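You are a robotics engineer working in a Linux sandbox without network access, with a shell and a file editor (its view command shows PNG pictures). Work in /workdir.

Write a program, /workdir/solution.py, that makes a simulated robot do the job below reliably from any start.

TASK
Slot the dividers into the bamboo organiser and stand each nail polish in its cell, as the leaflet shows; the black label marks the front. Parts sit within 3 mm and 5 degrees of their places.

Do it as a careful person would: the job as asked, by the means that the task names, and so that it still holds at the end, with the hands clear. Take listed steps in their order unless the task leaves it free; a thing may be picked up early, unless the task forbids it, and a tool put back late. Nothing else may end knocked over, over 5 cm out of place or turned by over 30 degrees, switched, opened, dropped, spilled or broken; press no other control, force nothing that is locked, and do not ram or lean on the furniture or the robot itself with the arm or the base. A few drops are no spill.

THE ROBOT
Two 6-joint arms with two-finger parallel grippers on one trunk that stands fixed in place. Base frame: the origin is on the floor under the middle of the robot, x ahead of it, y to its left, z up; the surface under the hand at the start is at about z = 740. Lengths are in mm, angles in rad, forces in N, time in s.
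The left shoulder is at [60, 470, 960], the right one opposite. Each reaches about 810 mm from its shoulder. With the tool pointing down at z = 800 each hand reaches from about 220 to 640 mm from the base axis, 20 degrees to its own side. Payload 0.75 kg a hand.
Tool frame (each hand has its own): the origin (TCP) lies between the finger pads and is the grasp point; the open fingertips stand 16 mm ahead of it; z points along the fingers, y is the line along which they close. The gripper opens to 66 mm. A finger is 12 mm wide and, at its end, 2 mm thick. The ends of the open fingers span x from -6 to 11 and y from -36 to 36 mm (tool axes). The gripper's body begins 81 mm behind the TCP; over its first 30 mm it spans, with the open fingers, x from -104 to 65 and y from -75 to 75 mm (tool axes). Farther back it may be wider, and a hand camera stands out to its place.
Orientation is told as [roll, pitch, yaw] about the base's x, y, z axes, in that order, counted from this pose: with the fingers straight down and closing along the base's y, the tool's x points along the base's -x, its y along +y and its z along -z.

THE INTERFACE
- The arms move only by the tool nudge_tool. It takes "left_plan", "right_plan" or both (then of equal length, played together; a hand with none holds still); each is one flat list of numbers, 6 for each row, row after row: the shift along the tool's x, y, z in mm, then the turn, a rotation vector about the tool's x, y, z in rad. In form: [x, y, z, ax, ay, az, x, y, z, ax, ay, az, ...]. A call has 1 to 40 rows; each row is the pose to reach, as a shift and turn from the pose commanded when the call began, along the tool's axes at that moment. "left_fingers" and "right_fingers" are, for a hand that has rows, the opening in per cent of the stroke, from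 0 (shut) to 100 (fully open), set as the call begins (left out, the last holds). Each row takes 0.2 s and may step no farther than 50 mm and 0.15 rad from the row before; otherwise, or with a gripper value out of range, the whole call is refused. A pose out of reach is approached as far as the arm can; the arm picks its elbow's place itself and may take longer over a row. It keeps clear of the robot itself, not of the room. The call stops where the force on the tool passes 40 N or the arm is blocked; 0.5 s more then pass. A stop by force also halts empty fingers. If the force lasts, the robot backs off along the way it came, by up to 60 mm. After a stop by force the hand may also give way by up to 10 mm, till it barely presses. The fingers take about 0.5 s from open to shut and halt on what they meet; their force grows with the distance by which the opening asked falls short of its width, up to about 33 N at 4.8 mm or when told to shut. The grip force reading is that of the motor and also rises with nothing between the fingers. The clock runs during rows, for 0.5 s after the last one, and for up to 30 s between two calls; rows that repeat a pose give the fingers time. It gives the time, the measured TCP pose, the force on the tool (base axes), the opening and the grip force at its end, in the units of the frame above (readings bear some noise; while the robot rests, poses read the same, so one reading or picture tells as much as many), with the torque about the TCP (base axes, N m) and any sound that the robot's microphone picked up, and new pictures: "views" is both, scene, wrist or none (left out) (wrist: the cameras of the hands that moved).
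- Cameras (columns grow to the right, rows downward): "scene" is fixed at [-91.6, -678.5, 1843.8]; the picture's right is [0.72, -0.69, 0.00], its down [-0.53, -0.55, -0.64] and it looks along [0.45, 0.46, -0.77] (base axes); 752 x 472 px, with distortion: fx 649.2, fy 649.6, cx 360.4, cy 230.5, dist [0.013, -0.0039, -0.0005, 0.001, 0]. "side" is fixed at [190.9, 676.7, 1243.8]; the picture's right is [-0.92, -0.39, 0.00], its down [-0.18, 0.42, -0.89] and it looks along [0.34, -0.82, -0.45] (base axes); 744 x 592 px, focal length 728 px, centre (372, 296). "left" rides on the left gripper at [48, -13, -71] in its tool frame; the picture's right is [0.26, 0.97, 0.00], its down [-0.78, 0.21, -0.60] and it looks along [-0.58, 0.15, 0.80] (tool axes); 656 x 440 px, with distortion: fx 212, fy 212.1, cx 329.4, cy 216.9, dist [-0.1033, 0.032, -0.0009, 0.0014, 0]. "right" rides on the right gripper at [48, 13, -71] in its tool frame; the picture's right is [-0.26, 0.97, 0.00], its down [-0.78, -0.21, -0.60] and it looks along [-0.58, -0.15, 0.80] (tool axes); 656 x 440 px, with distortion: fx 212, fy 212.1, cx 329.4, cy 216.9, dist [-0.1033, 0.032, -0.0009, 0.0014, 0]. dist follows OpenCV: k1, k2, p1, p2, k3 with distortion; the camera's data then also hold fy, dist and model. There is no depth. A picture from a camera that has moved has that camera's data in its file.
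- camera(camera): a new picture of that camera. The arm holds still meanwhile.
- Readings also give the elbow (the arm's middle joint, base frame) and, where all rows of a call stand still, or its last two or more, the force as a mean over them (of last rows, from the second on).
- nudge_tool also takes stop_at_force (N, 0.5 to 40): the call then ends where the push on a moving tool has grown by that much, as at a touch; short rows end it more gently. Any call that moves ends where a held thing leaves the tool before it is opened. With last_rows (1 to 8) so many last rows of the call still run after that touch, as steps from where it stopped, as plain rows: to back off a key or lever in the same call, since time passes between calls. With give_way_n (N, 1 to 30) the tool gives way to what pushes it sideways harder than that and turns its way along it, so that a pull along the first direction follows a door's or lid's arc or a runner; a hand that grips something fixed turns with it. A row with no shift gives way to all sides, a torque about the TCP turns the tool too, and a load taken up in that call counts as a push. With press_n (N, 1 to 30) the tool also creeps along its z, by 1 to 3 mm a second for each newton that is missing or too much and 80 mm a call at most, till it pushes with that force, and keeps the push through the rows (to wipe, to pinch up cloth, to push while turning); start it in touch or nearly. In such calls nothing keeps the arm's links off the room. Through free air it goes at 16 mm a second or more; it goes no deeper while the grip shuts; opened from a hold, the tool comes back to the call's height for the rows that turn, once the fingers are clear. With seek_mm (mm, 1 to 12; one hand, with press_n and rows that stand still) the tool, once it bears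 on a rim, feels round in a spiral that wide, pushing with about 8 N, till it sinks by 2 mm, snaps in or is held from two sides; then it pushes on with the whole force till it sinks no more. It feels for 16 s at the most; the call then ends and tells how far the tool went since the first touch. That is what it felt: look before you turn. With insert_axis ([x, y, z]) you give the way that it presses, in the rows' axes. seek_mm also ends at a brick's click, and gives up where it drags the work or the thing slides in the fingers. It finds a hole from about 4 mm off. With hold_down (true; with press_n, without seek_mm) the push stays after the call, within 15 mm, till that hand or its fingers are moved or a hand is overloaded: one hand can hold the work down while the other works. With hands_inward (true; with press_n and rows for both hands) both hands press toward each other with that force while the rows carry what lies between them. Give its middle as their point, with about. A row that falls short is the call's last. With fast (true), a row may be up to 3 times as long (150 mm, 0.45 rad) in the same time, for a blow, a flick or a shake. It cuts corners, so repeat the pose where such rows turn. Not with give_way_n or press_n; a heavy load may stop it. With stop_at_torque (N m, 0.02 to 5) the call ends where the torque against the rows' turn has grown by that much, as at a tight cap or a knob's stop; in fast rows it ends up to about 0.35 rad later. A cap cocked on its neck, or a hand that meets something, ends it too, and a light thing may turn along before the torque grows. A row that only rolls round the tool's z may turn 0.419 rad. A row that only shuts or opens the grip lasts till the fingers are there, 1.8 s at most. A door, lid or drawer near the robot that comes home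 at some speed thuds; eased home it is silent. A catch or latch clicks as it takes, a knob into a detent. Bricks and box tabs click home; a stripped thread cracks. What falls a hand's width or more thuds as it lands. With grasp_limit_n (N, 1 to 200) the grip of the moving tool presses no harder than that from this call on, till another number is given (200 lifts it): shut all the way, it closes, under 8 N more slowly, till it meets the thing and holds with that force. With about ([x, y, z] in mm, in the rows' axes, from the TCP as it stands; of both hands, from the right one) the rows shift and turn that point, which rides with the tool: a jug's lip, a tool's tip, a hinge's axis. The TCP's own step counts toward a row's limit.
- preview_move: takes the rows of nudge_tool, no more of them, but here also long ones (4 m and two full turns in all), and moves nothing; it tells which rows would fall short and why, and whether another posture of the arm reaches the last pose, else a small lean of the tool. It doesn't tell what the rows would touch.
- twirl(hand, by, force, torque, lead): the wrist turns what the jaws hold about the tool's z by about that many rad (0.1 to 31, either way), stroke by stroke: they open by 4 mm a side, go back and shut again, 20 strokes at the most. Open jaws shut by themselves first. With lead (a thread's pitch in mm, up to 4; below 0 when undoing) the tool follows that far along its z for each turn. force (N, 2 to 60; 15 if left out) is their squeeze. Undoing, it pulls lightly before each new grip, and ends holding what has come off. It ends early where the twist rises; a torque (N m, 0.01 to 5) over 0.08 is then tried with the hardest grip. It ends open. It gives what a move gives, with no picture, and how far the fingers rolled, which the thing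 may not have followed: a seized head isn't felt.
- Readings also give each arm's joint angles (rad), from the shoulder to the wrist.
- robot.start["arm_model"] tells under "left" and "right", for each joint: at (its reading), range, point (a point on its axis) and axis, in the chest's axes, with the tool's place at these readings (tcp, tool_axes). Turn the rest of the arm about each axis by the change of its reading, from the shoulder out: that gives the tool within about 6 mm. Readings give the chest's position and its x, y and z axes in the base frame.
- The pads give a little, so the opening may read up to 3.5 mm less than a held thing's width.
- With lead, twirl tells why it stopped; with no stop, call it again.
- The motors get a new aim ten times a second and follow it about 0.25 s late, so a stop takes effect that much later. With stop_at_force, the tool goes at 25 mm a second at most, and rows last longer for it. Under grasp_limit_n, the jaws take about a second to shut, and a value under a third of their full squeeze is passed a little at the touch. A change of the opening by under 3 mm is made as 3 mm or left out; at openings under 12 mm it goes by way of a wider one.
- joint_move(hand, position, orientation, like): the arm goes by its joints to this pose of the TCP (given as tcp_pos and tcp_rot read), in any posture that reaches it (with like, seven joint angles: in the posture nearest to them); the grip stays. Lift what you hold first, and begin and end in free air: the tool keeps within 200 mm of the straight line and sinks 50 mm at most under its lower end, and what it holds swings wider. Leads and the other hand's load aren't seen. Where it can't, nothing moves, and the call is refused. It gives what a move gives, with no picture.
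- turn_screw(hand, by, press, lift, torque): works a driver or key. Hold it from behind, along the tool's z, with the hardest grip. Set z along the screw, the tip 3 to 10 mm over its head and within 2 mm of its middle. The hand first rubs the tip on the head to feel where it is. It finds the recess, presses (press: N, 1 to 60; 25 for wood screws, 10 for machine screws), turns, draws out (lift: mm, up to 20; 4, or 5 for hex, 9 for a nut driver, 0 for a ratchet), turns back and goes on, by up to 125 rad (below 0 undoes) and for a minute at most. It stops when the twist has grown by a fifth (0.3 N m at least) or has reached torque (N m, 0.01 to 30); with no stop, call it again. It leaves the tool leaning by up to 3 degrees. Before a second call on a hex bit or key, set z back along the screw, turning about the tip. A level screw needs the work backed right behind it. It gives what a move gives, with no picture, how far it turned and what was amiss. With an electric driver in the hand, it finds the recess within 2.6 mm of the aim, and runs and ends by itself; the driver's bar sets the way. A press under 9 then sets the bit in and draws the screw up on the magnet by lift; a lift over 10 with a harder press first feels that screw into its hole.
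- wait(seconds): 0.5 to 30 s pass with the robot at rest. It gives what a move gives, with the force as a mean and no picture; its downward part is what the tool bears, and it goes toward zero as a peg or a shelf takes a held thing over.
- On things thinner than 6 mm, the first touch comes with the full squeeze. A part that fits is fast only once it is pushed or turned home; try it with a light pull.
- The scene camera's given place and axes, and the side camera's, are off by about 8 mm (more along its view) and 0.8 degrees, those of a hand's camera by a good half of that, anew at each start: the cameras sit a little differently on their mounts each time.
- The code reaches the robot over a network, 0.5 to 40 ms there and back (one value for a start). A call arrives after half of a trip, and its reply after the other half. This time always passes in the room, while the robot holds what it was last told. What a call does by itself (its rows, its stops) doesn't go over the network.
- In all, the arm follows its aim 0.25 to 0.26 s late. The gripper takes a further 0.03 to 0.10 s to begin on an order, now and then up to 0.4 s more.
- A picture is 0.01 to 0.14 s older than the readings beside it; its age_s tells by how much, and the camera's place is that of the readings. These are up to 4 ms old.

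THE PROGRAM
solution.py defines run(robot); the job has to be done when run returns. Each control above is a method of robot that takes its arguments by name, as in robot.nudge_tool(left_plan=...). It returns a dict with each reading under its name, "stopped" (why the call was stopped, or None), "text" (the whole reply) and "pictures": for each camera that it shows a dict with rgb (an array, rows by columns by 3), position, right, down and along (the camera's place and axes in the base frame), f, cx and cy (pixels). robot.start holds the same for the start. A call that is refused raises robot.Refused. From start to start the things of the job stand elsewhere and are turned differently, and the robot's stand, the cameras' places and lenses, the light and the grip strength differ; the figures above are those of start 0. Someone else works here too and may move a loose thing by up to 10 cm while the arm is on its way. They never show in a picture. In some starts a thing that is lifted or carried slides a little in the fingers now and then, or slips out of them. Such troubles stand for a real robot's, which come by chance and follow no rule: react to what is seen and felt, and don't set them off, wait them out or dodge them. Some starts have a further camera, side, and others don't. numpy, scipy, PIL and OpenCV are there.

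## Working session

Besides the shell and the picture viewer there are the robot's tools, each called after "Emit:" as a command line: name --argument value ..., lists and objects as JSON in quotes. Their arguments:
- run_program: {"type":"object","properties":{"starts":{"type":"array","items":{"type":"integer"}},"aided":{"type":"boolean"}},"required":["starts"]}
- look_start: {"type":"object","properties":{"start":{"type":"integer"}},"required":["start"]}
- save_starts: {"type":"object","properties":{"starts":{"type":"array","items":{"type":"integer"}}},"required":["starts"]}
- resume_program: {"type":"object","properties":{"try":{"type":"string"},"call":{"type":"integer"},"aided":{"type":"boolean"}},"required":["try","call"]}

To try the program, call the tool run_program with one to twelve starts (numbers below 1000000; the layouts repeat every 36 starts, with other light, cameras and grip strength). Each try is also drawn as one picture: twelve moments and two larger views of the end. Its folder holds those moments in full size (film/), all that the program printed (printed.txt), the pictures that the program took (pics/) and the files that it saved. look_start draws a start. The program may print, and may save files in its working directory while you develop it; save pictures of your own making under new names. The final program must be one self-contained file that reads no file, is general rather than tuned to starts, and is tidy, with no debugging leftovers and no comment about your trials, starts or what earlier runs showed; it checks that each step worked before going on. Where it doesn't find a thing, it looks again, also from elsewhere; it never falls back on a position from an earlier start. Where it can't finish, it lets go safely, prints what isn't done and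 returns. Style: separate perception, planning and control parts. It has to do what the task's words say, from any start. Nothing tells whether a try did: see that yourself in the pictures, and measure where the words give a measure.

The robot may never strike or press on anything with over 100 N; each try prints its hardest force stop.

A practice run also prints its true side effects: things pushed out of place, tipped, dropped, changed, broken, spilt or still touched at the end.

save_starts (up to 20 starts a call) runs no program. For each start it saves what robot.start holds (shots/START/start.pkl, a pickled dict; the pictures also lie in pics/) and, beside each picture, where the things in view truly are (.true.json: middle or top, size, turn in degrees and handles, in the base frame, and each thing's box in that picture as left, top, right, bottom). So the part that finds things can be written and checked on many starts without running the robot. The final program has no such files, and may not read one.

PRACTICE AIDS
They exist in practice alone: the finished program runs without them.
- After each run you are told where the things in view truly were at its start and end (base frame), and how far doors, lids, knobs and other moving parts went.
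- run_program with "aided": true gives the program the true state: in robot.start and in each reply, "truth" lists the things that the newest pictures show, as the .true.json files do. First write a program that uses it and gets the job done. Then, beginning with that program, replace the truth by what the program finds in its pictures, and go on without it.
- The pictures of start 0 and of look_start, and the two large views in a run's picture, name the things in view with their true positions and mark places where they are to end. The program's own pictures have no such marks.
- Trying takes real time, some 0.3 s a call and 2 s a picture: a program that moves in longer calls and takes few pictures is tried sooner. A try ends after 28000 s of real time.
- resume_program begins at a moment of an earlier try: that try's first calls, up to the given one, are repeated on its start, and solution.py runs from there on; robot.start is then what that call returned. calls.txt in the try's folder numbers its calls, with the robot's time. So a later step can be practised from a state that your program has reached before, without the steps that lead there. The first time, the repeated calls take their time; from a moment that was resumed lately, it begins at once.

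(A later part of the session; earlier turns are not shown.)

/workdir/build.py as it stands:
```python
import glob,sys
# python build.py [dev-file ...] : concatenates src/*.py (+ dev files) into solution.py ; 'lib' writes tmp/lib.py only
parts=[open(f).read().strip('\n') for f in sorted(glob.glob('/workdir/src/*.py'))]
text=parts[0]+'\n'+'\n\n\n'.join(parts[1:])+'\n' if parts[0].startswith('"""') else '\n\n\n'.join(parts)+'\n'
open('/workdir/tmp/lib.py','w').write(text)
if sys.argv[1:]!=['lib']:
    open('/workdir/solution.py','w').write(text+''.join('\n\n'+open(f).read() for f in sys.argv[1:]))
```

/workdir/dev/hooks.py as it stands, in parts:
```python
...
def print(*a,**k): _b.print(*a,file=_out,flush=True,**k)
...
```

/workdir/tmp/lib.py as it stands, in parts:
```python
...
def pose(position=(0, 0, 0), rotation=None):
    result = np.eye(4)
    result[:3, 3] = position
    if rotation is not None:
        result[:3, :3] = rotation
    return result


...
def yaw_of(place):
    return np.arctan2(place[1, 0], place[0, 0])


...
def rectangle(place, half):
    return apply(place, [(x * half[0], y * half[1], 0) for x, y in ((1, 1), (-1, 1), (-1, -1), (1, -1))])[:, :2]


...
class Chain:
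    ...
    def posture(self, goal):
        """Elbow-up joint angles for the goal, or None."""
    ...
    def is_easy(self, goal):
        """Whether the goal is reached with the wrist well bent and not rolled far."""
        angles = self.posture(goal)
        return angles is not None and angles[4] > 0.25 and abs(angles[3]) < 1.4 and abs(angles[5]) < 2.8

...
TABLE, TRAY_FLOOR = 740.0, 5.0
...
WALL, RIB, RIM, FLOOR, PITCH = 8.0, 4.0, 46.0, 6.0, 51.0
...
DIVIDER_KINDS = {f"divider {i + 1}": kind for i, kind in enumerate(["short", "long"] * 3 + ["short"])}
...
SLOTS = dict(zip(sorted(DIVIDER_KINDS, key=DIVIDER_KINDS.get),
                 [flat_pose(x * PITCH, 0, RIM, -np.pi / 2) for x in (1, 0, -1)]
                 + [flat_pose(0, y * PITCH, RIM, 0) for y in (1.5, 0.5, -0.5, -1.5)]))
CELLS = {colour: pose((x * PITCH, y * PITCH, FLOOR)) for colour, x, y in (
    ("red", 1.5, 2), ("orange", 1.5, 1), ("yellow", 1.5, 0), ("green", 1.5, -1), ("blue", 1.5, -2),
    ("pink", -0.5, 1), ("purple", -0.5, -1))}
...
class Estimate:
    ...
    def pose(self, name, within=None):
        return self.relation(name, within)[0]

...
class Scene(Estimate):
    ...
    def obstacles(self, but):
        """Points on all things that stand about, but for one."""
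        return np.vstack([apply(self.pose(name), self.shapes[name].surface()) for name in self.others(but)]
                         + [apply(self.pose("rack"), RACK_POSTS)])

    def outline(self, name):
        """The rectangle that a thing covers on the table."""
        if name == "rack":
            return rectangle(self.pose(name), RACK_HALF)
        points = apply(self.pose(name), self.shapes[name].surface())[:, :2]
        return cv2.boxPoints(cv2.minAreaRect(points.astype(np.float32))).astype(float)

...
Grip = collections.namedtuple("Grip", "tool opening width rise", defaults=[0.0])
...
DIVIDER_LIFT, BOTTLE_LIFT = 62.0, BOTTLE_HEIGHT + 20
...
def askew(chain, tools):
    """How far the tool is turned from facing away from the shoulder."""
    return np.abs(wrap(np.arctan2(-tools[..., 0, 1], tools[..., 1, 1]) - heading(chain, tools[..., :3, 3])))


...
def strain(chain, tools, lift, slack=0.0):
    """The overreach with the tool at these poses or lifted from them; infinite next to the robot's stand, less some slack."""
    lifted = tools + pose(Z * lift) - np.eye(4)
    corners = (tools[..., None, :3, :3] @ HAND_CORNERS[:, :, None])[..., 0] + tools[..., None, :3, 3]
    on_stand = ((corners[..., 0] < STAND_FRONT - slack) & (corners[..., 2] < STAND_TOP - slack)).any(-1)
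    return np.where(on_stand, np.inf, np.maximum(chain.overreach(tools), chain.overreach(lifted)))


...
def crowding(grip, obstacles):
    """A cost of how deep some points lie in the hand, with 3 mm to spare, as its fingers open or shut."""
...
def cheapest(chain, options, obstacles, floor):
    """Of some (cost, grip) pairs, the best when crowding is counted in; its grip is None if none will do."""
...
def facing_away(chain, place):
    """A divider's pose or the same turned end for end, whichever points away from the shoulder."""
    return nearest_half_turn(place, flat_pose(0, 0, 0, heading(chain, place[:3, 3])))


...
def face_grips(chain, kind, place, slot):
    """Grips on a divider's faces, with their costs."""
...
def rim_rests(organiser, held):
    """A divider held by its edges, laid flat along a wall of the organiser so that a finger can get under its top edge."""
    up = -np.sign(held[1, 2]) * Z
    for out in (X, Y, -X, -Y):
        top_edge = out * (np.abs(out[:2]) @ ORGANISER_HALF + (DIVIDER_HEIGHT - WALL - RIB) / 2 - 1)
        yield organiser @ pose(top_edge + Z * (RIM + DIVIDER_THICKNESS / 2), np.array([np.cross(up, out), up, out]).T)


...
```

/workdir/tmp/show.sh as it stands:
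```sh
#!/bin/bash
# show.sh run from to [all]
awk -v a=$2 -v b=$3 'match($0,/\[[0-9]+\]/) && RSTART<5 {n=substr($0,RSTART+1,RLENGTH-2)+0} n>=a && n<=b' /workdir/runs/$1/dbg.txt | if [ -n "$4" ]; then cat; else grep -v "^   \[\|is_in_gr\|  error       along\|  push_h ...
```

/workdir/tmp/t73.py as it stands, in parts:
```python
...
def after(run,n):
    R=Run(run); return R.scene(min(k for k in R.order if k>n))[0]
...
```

```bash
cd /workdir && python tmp/mont.py 2 0.8 runs/042_start196/d122.jpg runs/042_start196/d123.jpg && cat src/30_vision.py | sed -n 1,215p
```

```text
# --------------------------------------------------------------------------------------------------
# Perception, part 1: finding shapes in one picture and fitting them to its edges.
# --------------------------------------------------------------------------------------------------

class View:
    """A picture with its lens, and the part of it that the fingers leave free."""

    def __init__(self, picture, camera, cast=(1, 1, 1)):
        self.camera, self.place = camera, None
        self.rgb = np.minimum(picture["rgb"] * (max(cast) / np.array(cast)), 255).astype(np.float32)
        self.focal = np.array([picture["f"], picture.get("fy", picture["f"])])
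        self.centre = np.array([picture["cx"], picture["cy"]])
        self.distortion = np.array(picture.get("dist", np.zeros(5)), float)
        self.free = np.zeros(self.rgb.shape[:2], np.uint8)
        self.free[3:-3, 3:-3] = 1

    def project(self, points):
        depth = np.maximum(points[..., 2], 1e-3)
        x, y = np.clip(points[..., 0] / depth, -20, 20), np.clip(points[..., 1] / depth, -20, 20)
        k1, k2, p1, p2, k3 = self.distortion
        r2 = x * x + y * y
        near = np.minimum(r2, 6.0)
        gain = 1 + near * (k1 + near * (k2 + near * k3))
        return np.stack([x * gain + 2 * p1 * x * y + p2 * (r2 + 2 * x * x),
                         y * gain + p1 * (r2 + 2 * y * y) + 2 * p2 * x * y], -1) * self.focal + self.centre

    def pixels_of(self, points):
        """Where points of the base frame show."""
        return self.project(apply(inverse(self.place), points))

    def sample(self, pixels, image=None):
        pixels = pixels.astype(np.float32)
        return cv2.remap(self.rgb if image is None else image, pixels[..., 0], pixels[..., 1], cv2.INTER_LINEAR,
                         borderMode=cv2.BORDER_REPLICATE)

    def is_free(self, pixels):
        height, width = self.free.shape
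        return self.free[np.clip(np.round(pixels[..., 1]), 0, height - 1).astype(int),
                         np.clip(np.round(pixels[..., 0]), 0, width - 1).astype(int)] > 0

    def mask_fingers(self, tool, opening, margin=6):
        mask = np.zeros_like(self.free)
        mix = np.linspace(0, 1, 7)[:, None, None, None]
        for side, hull in itertools.product((-1, 1), FINGER_HULLS):
            corners = apply(tool, (hull + Y * opening / 2) * (1, side, 1))
            points = (corners[:, None] * mix + corners[None] * (1 - mix)).reshape(-1, 3)
            pixels = np.clip(self.project(points[points[:, 2] > 3]), -3000, 3000)
            cv2.fillConvexPoly(mask, cv2.convexHull(pixels.astype(np.int32)), 1)
        self.free[cv2.dilate(mask, np.ones((2 * margin + 1,) * 2, np.uint8)) > 0] = 0

    def colour_cast(self):
        """The colour in which the camera shows the grey fingers."""
        fingers = self.rgb[cv2.erode(1 - self.free, np.ones((25, 25), np.uint8)) > 0]
        logs = np.log(np.vstack([fingers[fingers.min(1) > 20], np.ones(3)]))
        return np.exp(np.median(logs - logs.mean(1, keepdims=True), axis=0))


def likeness(rgb, tint):
    """How well the colours of an image match a named tint, from 0 to 1."""
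    hues, saturations, values = np.moveaxis(cv2.cvtColor(rgb.astype(np.float32) / 255, cv2.COLOR_RGB2HSV), -1, 0)

    def match(hue, tolerance, least):
        off = np.degrees(wrap(np.radians(hues - hue))) / tolerance
        return np.exp(-off ** 4) * np.clip((saturations - least) / 0.12 + 0.8, 0, 1)

    plain = match(*TINTS[tint]) * np.clip(values / 0.06 - 1.5, 0, 1)
    return np.maximum(plain, match(*GLARING_TINTS[tint]) * (values > 0.96) if tint in GLARING_TINTS else 0).astype(np.float32)


def glare(rgb):
    """How far the colours of an image are washed out to white, from 0 to 1."""
    return np.clip((rgb.min(-1) - 228) / 16, 0, 1)


class EdgeScan:
    """The visible edge points of a shape at a pose, and what the picture shows across each of them."""

    STEP = 0.5

    def __init__(self, view, shape, place, others, reach, spacing=3.0):
        eye = inverse(place)[:3, 3]
        rows, tangent = self._visible(view, shape, place, others, spacing)
        self.count = len(rows)
        if not self.count:
            return
        points = apply(place, rows[:, :3])
        self.pixels = view.project(points)
        normal = tangent[:, ::-1] * (1, -1)
        inward = view.project(apply(place, rows[:, :3] - 0.2 * rows[:, 9:12])) - self.pixels
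        normal *= np.where((normal * inward).sum(1) < 0, -1, 1)[:, None]
        slope = np.stack([((view.project(points + 0.01 * a) - self.pixels) * normal).sum(1) * 100 for a in (X, Y, Z)], 1)
        self.jacobian = np.hstack([slope, np.cross(points, slope)])
        steps = int(reach / self.STEP) + 1
        self.offsets = np.arange(-steps, steps + 1) * self.STEP
        line = self.pixels[:, None] + normal[:, None] * (np.arange(-steps - 2, steps + 3) * self.STEP)[None, :, None]
        colour = sum(view.sample(line + tangent[:, None] * along) for along in (-1.2, 0, 1.2)) / 3
        if isinstance(shape, BottleShape):
            contrast = self._paint_contrast(colour, shape.colour)
        else:
            contrast = self._wood_contrast(colour, rows[:, 12:], (unit(eye - rows[:, :3]) * rows[:, 9:12]).sum(1) > 0.05)
        usable = view.is_free(line[:, 2:-2])
        self.glare = glare(colour) * (rows[:, 12:] == PAINT)
        self.response = np.where(usable, contrast ** 2 / (contrast ** 2 + 0.15 ** 2), 0.3)
        change = colour[:, 3:-1] - colour[:, 1:-3] + 0.5 * (colour[:, 4:] - colour[:, :-4])
        self.sharpness = np.linalg.norm(change, axis=2) * (contrast > 0.05) * usable

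    @staticmethod
    def _visible(view, shape, place, others, spacing):
        eye = inverse(place)[:3, 3]
        rows = shape.edges(eye)
        points = apply(place, rows[:, :3])
        pixels = view.project(points)
        keep = (points[:, 2] > 8) & view.is_free(pixels)
        rows, pixels = rows[keep], pixels[keep]
        tangent = view.project(apply(place, rows[:, :3] + 0.2 * rows[:, 3:6])) - pixels
        keep = np.diff(np.cumsum(np.linalg.norm(tangent, axis=1) * 5 / spacing).astype(int), prepend=-1) > 0
        rows, tangent = rows[keep], unit(tangent[keep])
        lifted = rows[:, :3] + 0.3 * rows[:, 6:9] + 0.3 * rows[:, 9:12] * (rows[:, 12:] != BORDER)
        keep = ~shape.hides(eye, lifted)
        for other, other_place in others:
            relative = inverse(other_place) @ place
            keep[keep] = ~other.hides(apply(relative, eye), apply(relative, lifted[keep]))
        return rows[keep], tangent[keep]

    @staticmethod
    def _wood_contrast(colour, kind, wood_beyond):
        """Top faces are lighter than what adjoins them, wood is warmer than all else, fingers are darker."""
        light = np.log(colour[..., :2].mean(2) + 20)
        warmth = np.log((colour[..., 0] + 20) / (colour[..., 2] + 20))
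        lighter, warmer = light[:, 4:] - light[:, :-4], warmth[:, 4:] - warmth[:, :-4]
        lighter = (np.maximum(lighter * ((kind == TOP) * 1.0 - (kind == DARK)), 0)
                   + np.abs(lighter) * (0.5 * (kind == OUTLINE) + (kind == CUT)))
        warmer = np.maximum(warmer, 0) * np.where((kind == TOP) & wood_beyond[:, None] | (kind == DARK), 0, 1.3)
        return np.hypot(lighter, warmer)

    @staticmethod
    def _paint_contrast(colour, tint):
        """Any change of colour counts, the more so where it leads inward to the bottle's own hue or is cut short by glare."""
        logs = np.log(colour + 20) + 0.25 * np.clip((colour - 215) / 40, 0, 1) ** 2
        step = logs[:, 4:] - logs[:, :-4]
        hue = np.cos(np.radians(TINTS[tint][0] - np.array([0, 120, 240]))) * np.sqrt(2 / 3)
        return 0.7 * np.linalg.norm(step - 0.5 * step.mean(2, keepdims=True), axis=2) + 1.6 * np.maximum(step @ hue, 0)

    def peaks(self):
        """The offset of the best edge on each line, less what glare eats of a bottle, and its strength."""
        s = self.sharpness
        is_peak = (s[:, 1:-1] >= s[:, :-2]) & (s[:, 1:-1] > s[:, 2:]) & (s[:, :-2] > 0) & (s[:, 2:] > 0)
        nearness = np.exp(-0.5 * (self.offsets[1:-1] / self.offsets[-1] * 1.5) ** 2)
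        merit = is_peak * self.response[:, 1:-1] * s[:, 1:-1] ** 0.5 * nearness
        row, best = np.arange(self.count), merit.argmax(1) + 1
        before, at, after = s[row, best - 1], s[row, best], s[row, best + 1]
        found = merit[row, best - 1] > 0
        fine = np.where(found, 0.5 * (before - after) / np.minimum(before - 2 * at + after, -1e-6), 0)
        eaten = 0.55 * self.glare[row, np.maximum(best - 2, 0)]
        return self.offsets[best] + fine * self.STEP - eaten, self.response[row, best] * found


class Fit:
    """A shape's pose in a picture. Its edges ask for a twist from there with matrix @ twist = target."""

    def __init__(self, view, shape, guess, covariance, others):
        self.view, self.shape, self.others = view, shape, others
        self.pose, self.share, self.count, self.in_view = guess, 0.0, 0, 0
        scale = np.r_[1, 1, 1, 150, 150, 150]
        values, vectors = np.linalg.eigh(covariance * np.outer(scale, scale))
        basis = vectors * np.sqrt(np.maximum(values, 1e-6)) / scale[:, None]
        random = np.random.default_rng(0)
        for part in (1.0, 0.4, 0.15):
            if not self._search(basis * part, random):
                break
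        self._refine(basis, np.linalg.solve(basis, pose_twist(self.pose @ inverse(guess))))

    def _search(self, basis, random):
        """Moves to the pose within the prior whose edges respond best; tells whether the prior was wide."""
        probe = EdgeScan(self.view, self.shape, self.pose, self.others, 1, 6.0)
        if probe.count < 4:
            return False
        reach = float(np.clip(2.5 * np.percentile(np.linalg.norm(probe.jacobian @ basis, axis=1), 80), 3, 70))
        scan = EdgeScan(self.view, self.shape, self.pose, self.others, reach, 5.0 if probe.count > 40 else 2.5)
        if scan.count < 4:
            return False
        effect = scan.jacobian @ basis
        middle, rows = len(scan.offsets) // 2, np.arange(scan.count)
        curvature, axes = np.linalg.eigh(effect.T @ effect / scan.count)
        cloud, blur = random.standard_normal((1500, 6)), reach / 7
        while True:
            smooth = cv2.dilate(scan.response.astype(np.float32), np.ones((1, 2 * int(blur) + 1), np.uint8))
            smooth = cv2.GaussianBlur(smooth, (0, 1), max(blur / scan.STEP * 0.7, 0.5))
            smooth[:, [0, -1]] = 0.1
            for _ in range(2):
                columns = np.clip(np.rint(cloud @ effect.T / scan.STEP).astype(int) + middle, 0, 2 * middle)
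                best = cloud[np.argsort(0.003 * (cloud ** 2).sum(1) - smooth[rows, columns].mean(1))[:60]]
                scatter = axes / np.sqrt(np.maximum(curvature, 0) / (0.5 * blur) ** 2 + 6)
                cloud = np.vstack([best, np.repeat(best, 9, 0) + random.standard_normal((540, 6)) @ scatter.T])
            if blur < 1:
                self.pose = twist_pose(basis @ best[0]) @ self.pose
                return reach > 8
            blur *= 0.65

    def _refine(self, basis, moved):
        for reach, tolerance in ((4, 2.0), (3, 1.2), (2, 0.8), (2, 0.6)):
            scan = EdgeScan(self.view, self.shape, self.pose, self.others, reach)
            if scan.count < 8:
                return
            offset, strength = scan.peaks()
            effect, step = scan.jacobian @ basis, np.zeros(6)
            for _ in range(4):
                weight = strength / (1 + ((offset - effect @ step) / tolerance) ** 2) ** 2
                step = np.linalg.solve(effect.T @ (effect * weight[:, None]) + np.eye(6), effect.T @ (weight * offset) - moved)
            moved = moved + step
            self.pose = twist_pose(basis @ step) @ self.pose
        residual = offset - effect @ step
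        self.pixels, self.good = scan.pixels, (strength > 0.3) & (np.abs(residual) < 1.0)
        self.in_view, self.count = scan.count, int(self.good.sum())
        washed_out = scan.glare[:, 4:-4].min(1)
```

View /workdir/tmp/a.png

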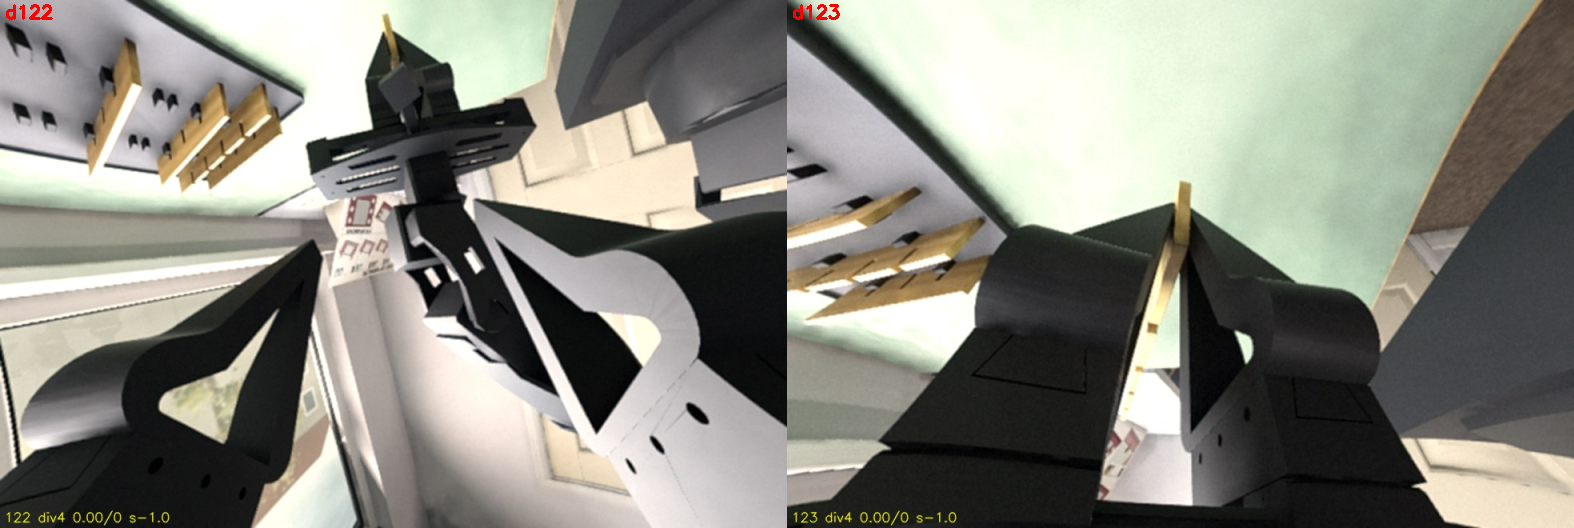

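```bash
cd /workdir && bash tmp/show.sh 042_start189 488 600; cat tmp/t73.py; cat tmp/t63.py
```

```text
[491] INJECTED DROP divider 7 h=43
[494] TROUBLE short divider 7 slipped out of the fingers
[496] t=919 seek divider 7
      suspect 1 [558. 248. 760.] z-axis [-0.33 -0.94  0.01] x-axis [-0.94  0.33  0.  ]
[508] t=944 take divider 7
      grip divider 7 [558. 248. 760.] z-axis [-0.33 -0.95  0.01] x-axis [-0.95  0.33 -0.  ] open 56 width 40 crowd 0 held [ 22.  -9. -20.] tilt 85
[516] t=961 hover divider 7
[516] t=961 set_down left
      rest [296. 293. 746.] z-axis [-0.97  0.24  0.  ] x-axis [ 0.24  0.97 -0.01]
[521] TROUBLE stopped in row 9 (left hand): the force on the tool passed its limit at 44 N (the readings are from after the stop); the commanded pose is now the measured 
[523] t=978 hover divider 7
[523] t=978 set_down left
      rest [296. 293. 748.] z-axis [-0.96  0.25  0.11] x-axis [ 0.25  0.97 -0.01]
[530] TROUBLE short divider 7 cannot be brought to its place as it is held
[531] t=992 take divider 7
      grip divider 7 [296. 293. 748.] z-axis [-0.96  0.25  0.11] x-axis [ 0.25  0.97 -0.01] open 56 width 40 crowd 0 held [-29. -12. -20.] tilt 60
[538] TROUBLE short divider 7 is not in the fingers
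[540] t=1010 seek divider 7
      suspect 1 [279. 299. 742.] z-axis [-0.95  0.32 -0.01] x-axis [ 0.32  0.95 -0.  ]
[552] t=1037 take divider 7
      grip divider 7 [279. 299. 743.] z-axis [-0.95  0.32 -0.01] x-axis [ 0.32  0.95 -0.  ] open 56 width 40 crowd 0 held [-29. -12. -20.] tilt -90
[560] t=1054 hover divider 7
[560] t=1054 set_down left
      rest [296. 293. 743.] z-axis [-0.97  0.24 -0.01] x-axis [ 0.24  0.97 -0.  ]
[567] TROUBLE short divider 7 cannot be brought to its place as it is held
[568] t=1072 take divider 7
      grip divider 7 [296. 293. 743.] z-axis [-0.97  0.24 -0.01] x-axis [ 0.24  0.97 -0.  ] open 56 width 40 crowd 0 held [ 22. -12. -20.] tilt -94
[576] t=1087 hover divider 7
[576] t=1087 set_down left
      rest [296. 293. 743.] z-axis [-0.97  0.25 -0.  ] x-axis [0.25 0.97 0.  ]
[583] TROUBLE short divider 7 cannot be brought to its place as it is held
[584] t=1105 take divider 7
      grip divider 7 [296. 293. 743.] z-axis [-0.97  0.25 -0.  ] x-axis [0.25 0.97 0.  ] open 56 width 40 crowd 0 held [ 22. -12. -20.] tilt -94
[592] t=1120 hover divider 7
[592] t=1120 set_down left
      rest [296. 293. 743.] z-axis [-0.97  0.25 -0.  ] x-axis [0.25 0.97 0.  ]
[599] TROUBLE short divider 7 cannot be brought to its place as it is held
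[600] t=1138 take divider 7
      grip divider 7 [296. 293. 743.] z-axis [-0.97  0.25 -0.  ] x-axis [0.25 0.97 0.  ] open 56 width 40 crowd 0 held [ 22. -12. -20.] tilt -94
from rp import *
import time
def gd(sc,name,g): return None if g is None else 'open %.0f width %.0f rise %.0f crowd %.0f held %s toolz %s low %.1f'%(g.opening,g.width,g.rise,crowding(g,sc.obstacles(name)),(inverse(sc.pose(name))@g.tool)[:3,3].round(),g.tool[:3,2].round(2),lowest_point(g))
def after(run,n):
    R=Run(run); return R.scene(min(k for k in R.order if k>n))[0]
if __name__=='__main__':
  for run,n,name in [('041_start185',271,'divider 1'),('041_start182',250,'divider 1'),('041_start182',273,'divider 1'),('041_start182',502,'divider 3'),('041_start191',329,'divider 1'),('041_start191',275,'divider 1'),('041_start185',112,'divider 4'),('041_start185',212,'divider 6'),('041_start197',380,'divider 5'),('041_start197',65,'divider 2'),('041_start189',70,'divider 2')]:
    sc=after(run,n); t=time.time(); g=plan_grip(sc,sc.chains['left'],name,[]); print(run[9:],n,gd(sc,name,g),'%.0fs'%(time.time()-t))
  sc=Run('041_start189').scene(75)[0]; sc.opening['left']=39.; name='divider 2'
  sc.put(name,'left fingers',inverse(g.tool)@sc.pose(name),spread(1,1))
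  feet=np.array([sc.pose(c)[:2,3] for c in CELLS]); tray=rectangle(pose((*(feet.max(0)+feet.min(0))/2,0)),np.ptp(feet,axis=0)/2+41)
  r=plan_rest(sc,'left',[tray,sc.outline('rack'),sc.outline('organiser')]); print(r)
from rp import *
R=Run(sys.argv[1])
for n in range(int(sys.argv[2]),int(sys.argv[3])+1):
    k,kw,o=R.d['log'][n-1]
    if k=='camera': continue
    s=sys.argv[4] if len(sys.argv)>4 else 'right'
    print(n,k,len(kw.get(s+'_plan',[]))//6,kw.get(s+'_fingers'),o['time'],o[s+'_tcp_pos'],o[s+'_tcp_rot'],o[s+'_gripper_width'],o[s+'_grasp_force'],o[s+'_ft_force'],o['stopped'], [l for l in o['text'].split('\n') if 'heard' in l])
```

```bash
cd /workdir && bash tmp/show.sh 042_start182 385 520; cat src/65_places.py
```

```text
[390] INJECTED DROP divider 5 h=48
[393] TROUBLE short divider 5 slipped out of the fingers
[395] t=815 seek divider 5
      suspect 1 [602. 436. 763.] z-axis [0.03 1.   0.  ] x-axis [-1.    0.03 -0.  ]
[407] t=840 take divider 5
      grip divider 5 [602. 436. 763.] z-axis [ 0.03  1.   -0.  ] x-axis [-1.    0.03 -0.  ] open 56 width 40 crowd 437 held [ 96.  15. -20.] tilt -168
[415] t=858 hover divider 5
[415] t=858 set_down left
      rest [436. -20. 791.] z-axis [ 1.   -0.08  0.  ] x-axis [ 0.08  1.   -0.  ]
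[422] TROUBLE short divider 5 cannot be brought to its place as it is held
[422] t=876 take divider 5
      grip divider 5 [436. -20. 791.] z-axis [ 1.   -0.08  0.  ] x-axis [ 0.08  1.   -0.  ] open 52 width 5 crowd 8 held [ 94.   4. -18.] tilt 34
[424] TROUBLE the left hand cannot reach [450.  72. 816.]
[425] t=882 seek divider 5
      suspect 1 [435. -24. 790.] z-axis [ 0.99 -0.1   0.03] x-axis [ 0.1   1.   -0.01]
[437] t=907 take divider 5
      grip divider 5 [435. -24. 792.] z-axis [ 0.99 -0.1   0.05] x-axis [ 0.1  1.  -0. ] open 56 width 40 crowd 1 held [ 93.   9. -20.] tilt -27
[445] t=924 hover divider 5
[445] t=924 set_down left
      rest [436. -20. 791.] z-axis [ 1.   -0.08  0.  ] x-axis [ 0.08  1.   -0.  ]
      rest [436. -20. 791.] z-axis [ 1.   -0.08  0.  ] x-axis [ 0.08  1.   -0.  ]
[455] TROUBLE short divider 5 cannot be brought to its place as it is held
[455] t=942 take divider 5
      grip divider 5 [436. -20. 791.] z-axis [ 1.   -0.08  0.  ] x-axis [ 0.08  1.   -0.  ] open 52 width 5 crowd 8 held [ 94.   4. -18.] tilt 34
[457] TROUBLE the left hand cannot reach [450.  72. 816.]
[458] t=950 seek divider 5
      suspect 1 [434. -24. 793.] z-axis [ 1.   -0.08  0.02] x-axis [ 0.08  1.   -0.  ]
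[470] t=976 take divider 5
      grip divider 5 [436. -24. 791.] z-axis [ 1.   -0.08  0.03] x-axis [ 0.09  1.   -0.  ] open 56 width 40 crowd 1 held [ 93.   9. -20.] tilt -34
[478] t=993 hover divider 5
[478] t=993 set_down left
      rest [436. -20. 790.] z-axis [ 1.   -0.08  0.  ] x-axis [ 0.08  1.   -0.  ]
[485] TROUBLE short divider 5 cannot be brought to its place as it is held
[485] t=1007 take divider 5
      grip divider 5 [436. -20. 790.] z-axis [ 1.   -0.08  0.  ] x-axis [ 0.08  1.   -0.  ] open 52 width 5 crowd 8 held [ 94.   4. -18.] tilt 34
[487] TROUBLE the left hand cannot reach [451.  71. 816.]
[488] t=1014 seek divider 5
      suspect 1 [437. -25. 791.] z-axis [ 1.   -0.08  0.04] x-axis [ 0.08  1.   -0.  ]
[500] t=1039 take divider 5
      grip divider 5 [436. -25. 791.] z-axis [ 1.   -0.09  0.03] x-axis [ 0.09  1.   -0.  ] open 56 width 40 crowd 6 held [ 93.   9. -20.] tilt -17
[508] t=1056 hover divider 5
[508] t=1056 set_down left
      rest [436. -20. 790.] z-axis [ 1.   -0.08  0.  ] x-axis [ 0.08  1.   -0.  ]
[515] TROUBLE short divider 5 cannot be brought to its place as it is held
[515] t=1070 take divider 5
      grip divider 5 [436. -20. 790.] z-axis [ 1.   -0.08  0.  ] x-axis [ 0.08  1.   -0.  ] open 56 width 40 crowd 0 held [ 93.   9. -20.] tilt -30
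# --------------------------------------------------------------------------------------------------
# Planning, part 2: where the organiser has to stand for the left hand to reach all its slots and the
# right hand all its cells, how it gets there, and where the cameras look from.
# --------------------------------------------------------------------------------------------------

MOST_EFFORT = 48.0
LOOKOUTS = ((500, 230, 1030, 0.0, 0.2), (540, 340, 990, -0.3, 0.1), (350, 170, 1000, -0.2, 0.5), (330, 180, 1030, 0.0, 0.0),
            (380, 420, 1030, 0.3, 0.1))
LOW_LOOKOUTS = tuple((x, y + 50, z - 70, yaw, tilt) for x, y, z, yaw, tilt in LOOKOUTS)


def wall_grips(side):
    """The tool's poses, in the organiser's frame, for holding either side wall; the least tilted first."""
    return [facing @ pose((0, (1 if side == "left" else -1) * (ORGANISER_HALF[1] - 6), RIM)) @ top_grip(x, tilt, 4)
            for tilt in TILTS for x in (-0.5 * PITCH, 0.5 * PITCH, -1.5 * PITCH) for facing in (np.eye(4), HALF_TURN)]


def wall_costs(chain, side, places):
    """The effort of each wall grip (first axis) with the organiser at each pose."""
    costs = []
    for grip in wall_grips(side):
        tools = places @ grip
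        outward = np.where(tools[..., 0, 0] < 0, 0, np.inf)
        costs.append(effort(strain(chain, tools, 30), tilt_of(grip)) + outward)
    return np.array(costs)


def plan_wall_grips(chains, path):
    """A grip for each hand that serves for as much of the path as can be, and how many poses that is."""
    costs = {side: np.maximum.accumulate(wall_costs(chains[side], side, path), axis=1) for side in SIDES}
    count = min(np.isfinite(costs[side]).sum(1).max() for side in SIDES)
    return {side: wall_grips(side)[costs[side][:, count - 1].argmin()] for side in SIDES}, count


def divider_strain(chain, places, kind, tilt):
    """The strain of holding a divider at these poses, with the tool facing away from the shoulder."""
    away = ((places[..., :2, 3] - chain.shoulder[:2]) * places[..., :2, 0]).sum(-1) >= 0
    places = np.where(away[..., None, None], places, places @ HALF_TURN)
    return strain(chain, places @ top_grip(*best_hold(kind, tilt)), DIVIDER_LIFT)


def bottle_strain(chain, feet, tilt):
    """The strain of holding a bottle at these feet, or carrying it over them, with the tool facing away from the shoulder."""
    out, _, up = apply(cap_grip(tilt), chain.wrist)
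    radius = np.linalg.norm(feet[..., :2] - chain.shoulder[:2], axis=-1) + out
    return np.maximum(*[chain.excess(radius, feet[..., 2] + lift + up - chain.shoulder[2]) for lift in (0, BOTTLE_LIFT)])


def stage_efforts(chains, places, stage):
    """The least effort of putting in each part of a stage (first axis) with the organiser at each pose."""
    if stage == "bottles":
        strains = [[bottle_strain(chains["right"], (places @ cell)[..., :3, 3], tilt) for tilt in TILTS]
                   for cell in CELLS.values()]
    else:
        strains = [[divider_strain(chains["left"], places @ slot, stage, tilt) for tilt in DIVIDER_TILTS]
                   for name, slot in SLOTS.items() if DIVIDER_KINDS[name] == stage]
    return np.array([np.min([effort(s, tilt) for s, tilt in zip(by_tilt, TILTS)], axis=0) for by_tilt in strains])


class SlideMap:
    """The poses to which both hands can slide the organiser past some outlines, and the best ways there."""

    GRID = np.arange(296, 700, 8.0), np.arange(-256, 200, 8.0), np.radians(np.arange(-70, 41, 5))
    SCALE = np.array([1, 1, 130])

    def __init__(self, chains, start, outlines):
        self.chains, self.height = chains, start[2, 3]
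        self.facing = np.eye(4) if start[0, 0] > 0 else HALF_TURN
        cells = np.vstack([self._cell(start), list(itertools.product(*self.GRID))])
        places = np.tile(pose(Z * self.height), (len(cells), 1, 1))
        places[:, :2, 3], places[:, :3, :3] = cells[:, :2], Rotation.from_rotvec(np.outer(cells[:, 2], Z)).as_matrix()
        room = clearance(places, ORGANISER_HALF, outlines)
        free = room > min(4, room[0] - 4)
        for side in SIDES:
            free[free] = np.isfinite(wall_costs(chains[side], side, places[free])).any(0)
        free[0] = True
        self.cells, self.places, self.room = cells[free], places[free] @ self.facing, room[free]
        first, second = cKDTree(self.cells * self.SCALE).query_pairs(18.5, output_type="ndarray").T
        length = np.linalg.norm((self.cells[first] - self.cells[second]) * self.SCALE, axis=1) + 0.01
        tightness = np.maximum(18 - np.minimum(self.room[first], self.room[second]), 0)
        graph = coo_matrix((length * (1 + (tightness / 8) ** 2), (first, second)), (len(self.cells),) * 2)
        self.travel, self.previous = dijkstra(graph, directed=False, indices=0, return_predecessors=True)

    def _cell(self, place):
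        return np.r_[place[:2, 3], yaw_of(place @ self.facing)]

    def path(self, goal):
        """Poses from the start to the goal, or as near to it as the organiser gets."""
        misses = np.linalg.norm((self.cells - self._cell(goal)) * self.SCALE, axis=1)
        index = np.where(np.isfinite(self.travel), misses, np.inf).argmin()
        cells = [self._cell(goal)] if misses[index] < 12 else []
        while index >= 0:
            cells.insert(0, self.cells[index])
            index = self.previous[index]
        cells = np.array(cells)
        for _ in range(3):
            cells[1:-1] = (cells[:-2] + cells[1:-1] + cells[2:]) / 3
        return np.array([flat_pose(x, y, self.height, yaw) @ self.facing for x, y, yaw in cells])

    def workplace(self, stages):
        """The pose that suits the first stage and as many after it as can be, or None."""
        usable = np.isfinite(self.travel) & (self.room > 7)
        places = self.places[usable]
        travel = (self.travel[usable] / 25 + np.maximum(15 - self.room[usable], 0)
                  + 5 * np.abs(self.cells[usable, 2] - self.cells[0, 2]))
        by_stage = [stage_efforts(self.chains, places, stage) for stage in stages]
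        for count in range(len(stages), 0, -1):
            efforts = np.concatenate(by_stage[:count])
            costs = np.where(efforts.max(0) < MOST_EFFORT - 8, (efforts.max(0) + efforts.mean(0)) / 2 + travel, np.inf)
            if np.isfinite(costs).any():
                return places[costs.argmin()]
        return None


def lookout_pose(side, x, y, z, yaw, tilt):
    sign = 1 if side == "left" else -1
    return tool_pose((x, sign * y, z), sign * yaw, tilt)


def viewpoints(chain, point):
    """Poses of the tool for its camera to look down at a point from the left, from the right and from straight behind."""
    yaw, found = heading(chain, point), []
    for roll in (-0.4, 0.4, 0.0):
        tools = (turn_about(point, turn(Z, yaw) @ X, roll) @ tool_pose(point, yaw, tilt) @ pose((55, 0, -220))
                 for tilt in (0.2, 0.05, 0.4, -0.15, 0.6, 0.8))
        found += itertools.islice((tool for tool in tools if chain.overreach(tool) < -10 and chain.is_easy(tool)), 1)
    return found


def watching_pose(chain, point, line=None):
    """The free hand's pose for looking at a point from its own side, and well across a line there; or None."""
    options = []
    for degrees, away, tilt in itertools.product(range(50, 161, 10), (300, 250), (55, 40, 25)):
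        yaw = -np.sign(chain.shoulder[1]) * np.radians(degrees)
        eye = point + turn(Z, yaw) @ (-away, 0, 0.57 * away)
        tool = tool_pose(eye, yaw, np.radians(tilt)) @ pose((-48, 0, 71))
        cramped = (max(chain.overreach(tool) + 15, 0) + max(eye[0] - 620, 0)
                   + max(270 - np.linalg.norm(apply(tool, chain.wrist) - chain.shoulder), 0))
        lengthwise = 0 if line is None else max(0.64 - abs(line @ turn(Z, yaw) @ Y), 0)
        options.append((abs(degrees - 110) / 10 - away / 25 - tilt / 10 + cramped + 40 * lengthwise, tool))
    return next((tool for _, tool in sorted(options, key=lambda option: option[0]) if chain.posture(tool) is not None), None)
```

```bash
cd /workdir && cat tmp/rp.py && sed -n 95,219p src/10_geometry.py
```

```text
# replay helper: restores the scene at a look of a run
import sys, pickle, json, glob, copy
sys.path.insert(0,'/workdir/tmp')
from lib import *
import lib
from dbg import *
np.set_printoptions(precision=2,suppress=True,linewidth=200)
class Run:
    def __init__(s,name):
        s.dir=sorted(glob.glob('/workdir/runs/%s*'%name))[0]; s.d=pickle.load(open(s.dir+'/log.pkl','rb'))
        s.looks={l[0]:l for l in s.d['looks']}; s.order=[l[0] for l in s.d['looks']]
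        s.files=sorted((f for f in glob.glob(s.dir+'/pics/*.png') if not f.split('/')[-1].startswith('000')),key=lambda f:int(f.split('/')[-1].split('_')[0]))
    def pic(s,f):
        p=json.load(open(f[:-4]+'.json')); p['rgb']=cv2.imread(f)[:,:,::-1].copy(); return p
    def start(s):
        st=dict(s.d['start']); st['pictures']={f.split('_')[-1][:-4]:s.pic(f) for f in sorted(glob.glob(s.dir+'/pics/000_*.png'))}; return st
    def picture(s,n): return s.pic(s.files[s.order.index(n)])
    def truth(s,n): return s.d['log'][n-1][2].get('truth')
    def scene(s,n):
        sc=Scene(s.start()); _,cam,frames,cov,angles,opening,shapes=s.looks[n][:7]
        sc.frames={}
        for k,(v,t) in frames.items():
            f=object.__new__(getattr(lib,t)); f.__dict__.update(v)
            if t=='ArmFrame': f.chain=sc.chains[k.split()[0]]
            sc.frames[k]=f
        sc.covariance=cov.astype(float); sc.angles=dict(angles); sc.opening=dict(opening)
        sc.shapes={k:(ORGANISER if k=='organiser' else BottleShape(k) if k in CELLS else DIVIDERS[DIVIDER_KINDS[k]]) for k in shapes}
        sc.lost=set(s.looks[n][7]) if len(s.looks[n])>7 else set()
        return sc,sc.view(s.picture(n),cam)
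    return place if place[:3, 0] @ reference[:3, 0] >= 0 else place @ HALF_TURN


def rectangle(place, half):
    return apply(place, [(x * half[0], y * half[1], 0) for x, y in ((1, 1), (-1, 1), (-1, -1), (1, -1))])[:, :2]


def lattice(low, high, spacing):
    """Points that fill a box."""
    size = np.subtract(high, low)
    counts = np.maximum(np.rint(size / spacing), 1).astype(int)
    return low + (np.indices(counts).reshape(3, -1).T + 0.5) / counts * size


def adjoint(place):
    rotation = place[:3, :3]
    return np.block([[rotation, skew(place[:3, 3]) @ rotation], [np.zeros((3, 3)), rotation]])


def spread(shift, degrees):
    """The covariance of a twist with these standard deviations."""
    return np.diag(np.r_[np.broadcast_to(shift, 3), np.radians(np.broadcast_to(degrees, 3))] ** 2)


def tool_pose(position, yaw, tilt=0.0):
    """The tool pointing down, its tip swung by tilt toward the heading yaw."""
    return pose(position, turn(Z, yaw) @ DOWNWARD @ turn(Y, -tilt))


class Chain:
    """The kinematics of one arm."""

    JOINTS = [0, 1, 3, 4, 5, 6]
    LEVER = np.r_[1, 1, 1, 200, 200, 200]
    MARGIN = np.array([0.1, 0.035, 0.3, 0.1, 0.06, 0.1])

    def __init__(self, model, chest):
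        self.zero = np.array(model["at"])[self.JOINTS]
        self.low, self.high = np.array(model["range"])[self.JOINTS].T
        self.points = apply(chest, np.array(model["point"])[self.JOINTS])
        self.axes = unit(np.array(model["axis"])[self.JOINTS] @ chest[:3, :3].T)
        self.home = chest @ pose(model["tcp"], Rotation.from_matrix(np.array(model["tool_axes"]).T).as_matrix())
        self.shoulder = self.points[1]
        self.wrist = apply(inverse(self.home), self.points[4])
        upper_arm = turn(self.axes[1], self.high[1] - 0.08 - self.zero[1]) @ (self.points[2] - self.shoulder)
        self.lowest_elbow = np.array([np.hypot(*upper_arm[:2]), upper_arm[2]])
        self.forearm = np.linalg.norm(self.points[4] - self.points[2])

    def forward(self, angles):
        """The tool's pose, and the joints' twists in the base frame as columns."""
        place, twists = np.eye(4), np.zeros((6, 6))
        for i, (axis, point, angle) in enumerate(zip(self.axes, self.points, angles - self.zero)):
            twists[3:, i] = place[:3, :3] @ axis
            twists[:3, i] = skew(apply(place, point)) @ twists[3:, i]
            place = place @ turn_about(point, axis, angle)
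        return place @ self.home, twists

    def refine(self, angles, position):
        """Coarse joint readings, changed as little as brings the tool to a finely read position."""
        place, twists = self.forward(angles)
        return angles + np.linalg.pinv((adjoint(pose(-place[:3, 3])) @ twists)[:3]) @ (position - place[:3, 3])

    def solve(self, goal, angles):
        """The joint angles near the given ones that reach the goal, or None."""
        angles = np.array(angles, float)
        for _ in range(40):
            place, twists = self.forward(angles)
            error = gap(place, goal) * self.LEVER
            if np.abs(error).max() < 0.01:
                inside = (angles > self.low + self.MARGIN).all() and (angles < self.high - self.MARGIN).all()
                return angles if inside else None
            jacobian = adjoint(pose(-place[:3, 3])) @ twists * self.LEVER[:, None]
            step = np.linalg.solve(jacobian.T @ jacobian + np.eye(6), jacobian.T @ error)
            angles += step * min(1.0, 0.35 / np.abs(step).max())
        return None

    def posture(self, goal):
        """Elbow-up joint angles for the goal, or None."""
        offset = apply(goal, self.wrist) - self.shoulder
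        zero_heading = np.arctan2(*np.cross(self.axes[1], Z)[1::-1])
        for flip in (0, np.pi):
            waist = wrap(self.zero[0] + (np.arctan2(offset[1], offset[0]) - zero_heading + flip) * self.axes[0][2])
            seed = np.array([waist, 0.0, 1.3, 0.0, 1.3, 0.0])
            place = self.forward(seed)[0]
            if (place[:3, 3] - self.shoulder)[:2] @ offset[:2] > 0:
                seed[5] = yaw_of(inverse(goal) @ place)
                return self.solve(goal, seed)
        return None

    @staticmethod
    def mirrored(angles):
        """The joint angles that give the same pose with the wrist rolled over."""
        return np.r_[angles[:3], wrap(angles[3] + np.pi), -angles[4], wrap(angles[5] + np.pi)]

    def is_easy(self, goal):
        """Whether the goal is reached with the wrist well bent and not rolled far."""
        angles = self.posture(goal)
        return angles is not None and angles[4] > 0.25 and abs(angles[3]) < 1.4 and abs(angles[5]) < 2.8

    def line(self, start, end, step):
        """Poses on a straight line, closer at its ends. If an even turn would wring the wrist, they turn as the joints do."""
        def parts(length):
            return (1 - np.cos(np.linspace(0, np.pi, int(1.5 * length / step) + 3)[1:])) / 2

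        def is_smooth():
            return all(map(self.is_easy, poses)) and np.abs(np.diff([first, *map(self.posture, poses)], axis=0)).max() < 0.5

        poses = [blend(start, end, part) for part in parts(distance(start, end))]
        first, last = self.posture(start), self.posture(end)
        swing = 0 if first is None or last is None else np.abs(last - first).max()
        if swing < 1.2 or is_smooth():
            return poses
        return [pose(blend(start, end, part)[:3, 3], self.forward(first + (last - first) * part)[0][:3, :3])
                for part in parts(max(distance(start, end), 200 * swing))]

    def excess(self, radius, height):
        """How far a wrist so far out from the shoulder and over it is beyond what elbow and shoulder allow."""
        by_elbow = np.hypot(radius, height) - 0.989 * (np.linalg.norm(self.lowest_elbow) + self.forearm)
        by_shoulder = np.hypot(np.maximum(radius - self.lowest_elbow[0], 0), np.minimum(height - self.lowest_elbow[1], 0))
        return np.maximum(by_elbow, by_shoulder - self.forearm)

    def overreach(self, tools):
        """How far these poses of the tool are beyond reach; below zero within it."""
        wrist = tools[..., :3, :3] @ self.wrist + tools[..., :3, 3] - self.shoulder
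        return self.excess(np.linalg.norm(wrist[..., :2], axis=-1), wrist[..., 2])
```

```bash
cd /workdir && cp -r src tmp/src_042 && python build.py lib && cat > tmp/t80.py <<'E'
from t73 import *
def outl(sc):
    feet=np.array([sc.pose(c)[:2,3] for c in CELLS]); tray=rectangle(pose((*(feet.max(0)+feet.min(0))/2,0)),np.ptp(feet,axis=0)/2+41)
    return [tray,sc.outline('rack'),sc.outline('organiser')]
for run,n,name in [('042_start189',578,'divider 7'),('042_start189',562,'divider 7'),('042_start182',417,'divider 5')]:
    sc=after(run,n-1); ch=sc.chains['left']; print(run,n,sc.held('left'),sc.pose('organiser')[:3,3],np.degrees(yaw_of(sc.pose('organiser'))))
    held=sc.pose('left tool',name); obs=sc.obstacles(name); w=sc.opening['left']
    print(held.round(2))
    for place in rim_rests(sc.pose('organiser'),held):
        slot=facing_away(ch,sc.pose('organiser')@SLOTS[name])
        c,g=cheapest(ch,face_grips(ch,DIVIDER_KINDS[name],place,slot),obs,TABLE+FLOOR)
        tool=place@held
        print(place[:3,3].round(),place[:3,2].round(1),'retake',c,'| strain',strain(ch,tool,DIVIDER_LIFT),'askew',askew(ch,tool).round(2),'easy',ch.is_easy(tool),ch.posture(tool),'crowd',crowding(Grip(tool,w+16,w),obs))
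E
cd tmp && python t80.py
```

```text
042_start189 578 divider 7 [348.36 -81.93 739.98] -33.6495556612698
[[  1.     0.01  -0.    21.14]
 [  0.     0.     1.   -13.31]
 [  0.01  -1.     0.   -19.52]
 [  0.     0.     0.     1.  ]]
[ 452. -151.  788.] [ 0.8 -0.6 -0. ] retake inf | strain 134.32537631008654 askew 2.04 easy False None crowd 22.540604840260535
[432.  43. 788.] [ 0.6  0.8 -0. ] retake 148.29137315970863 | strain 2.64135530948397 askew 2.84 easy False [ 0.88  1.11  0.59  0.    1.45 -2.85] crowd 0.0
[245. -13. 789.] [-0.8  0.6  0. ] retake inf | strain -67.28654422889576 askew 1.0 easy True [ 1.15  0.77  1.25  0.01  1.12 -1.01] crowd 22.52782909412953
[ 265. -207.  789.] [-0.6 -0.8  0. ] retake inf | strain 86.9286468598059 askew 0.69 easy False None crowd 0.0
042_start189 562 divider 7 [348.05 -82.19 739.88] -33.56946747309369
[[  1.    -0.     0.   -28.92]
 [ -0.     0.01   1.   -13.28]
 [ -0.    -1.     0.01 -19.72]
 [  0.     0.     0.     1.  ]]
[ 452. -151.  788.] [ 0.8 -0.6 -0. ] retake inf | strain 111.67092669960675 askew 1.96 easy False None crowd 27.776210157710516
[431.  43. 788.] [ 0.6  0.8 -0. ] retake 181.86660439075357 | strain -45.53822700617445 askew 2.83 easy False [ 0.91  0.85  1.1  -0.01  1.19 -2.82] crowd 0.0
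[244. -13. 789.] [-0.8  0.6  0. ] retake inf | strain -37.1308560096918 askew 0.93 easy True [ 1.23  0.89  1.03  0.    1.24 -0.94] crowd 27.55684184847781
[ 265. -207.  789.] [-0.6 -0.8  0. ] retake inf | strain 126.43618732648179 askew 0.64 easy False None crowd 0.0
042_start182 417 divider 5 [311.94 -10.44 741.79] -4.304287899630298
[[  0.98  -0.01  -0.19  96.7 ]
 [ -0.19  -0.    -0.98  14.46]
 [  0.01   1.    -0.01 -19.33]
 [  0.     0.     0.     1.  ]]
[436. -20. 791.] [ 1.  -0.1  0. ] retake 267.5687348066385 | strain -80.17476104635705 askew 0.83 easy True [ 0.76  0.73  1.33  0.19  0.96 -0.99] crowd 0.0
[323. 139. 790.] [ 0.1  1.  -0. ] retake 276.2421782845612 | strain -224.61090854836624 askew 1.04 easy True [ 1.21  0.35  2.05 -0.29  0.67  1.35] crowd 19.194561121985316
[188.  -1. 790.] [-1.   0.1 -0. ] retake inf | strain 30.37596140177959 askew 2.82 easy False None crowd 0.0
[ 300. -160.  791.] [-0.1 -1.   0. ] retake inf | strain 133.9888711310739 askew 2.15 easy False None crowd 19.168908572958685
```

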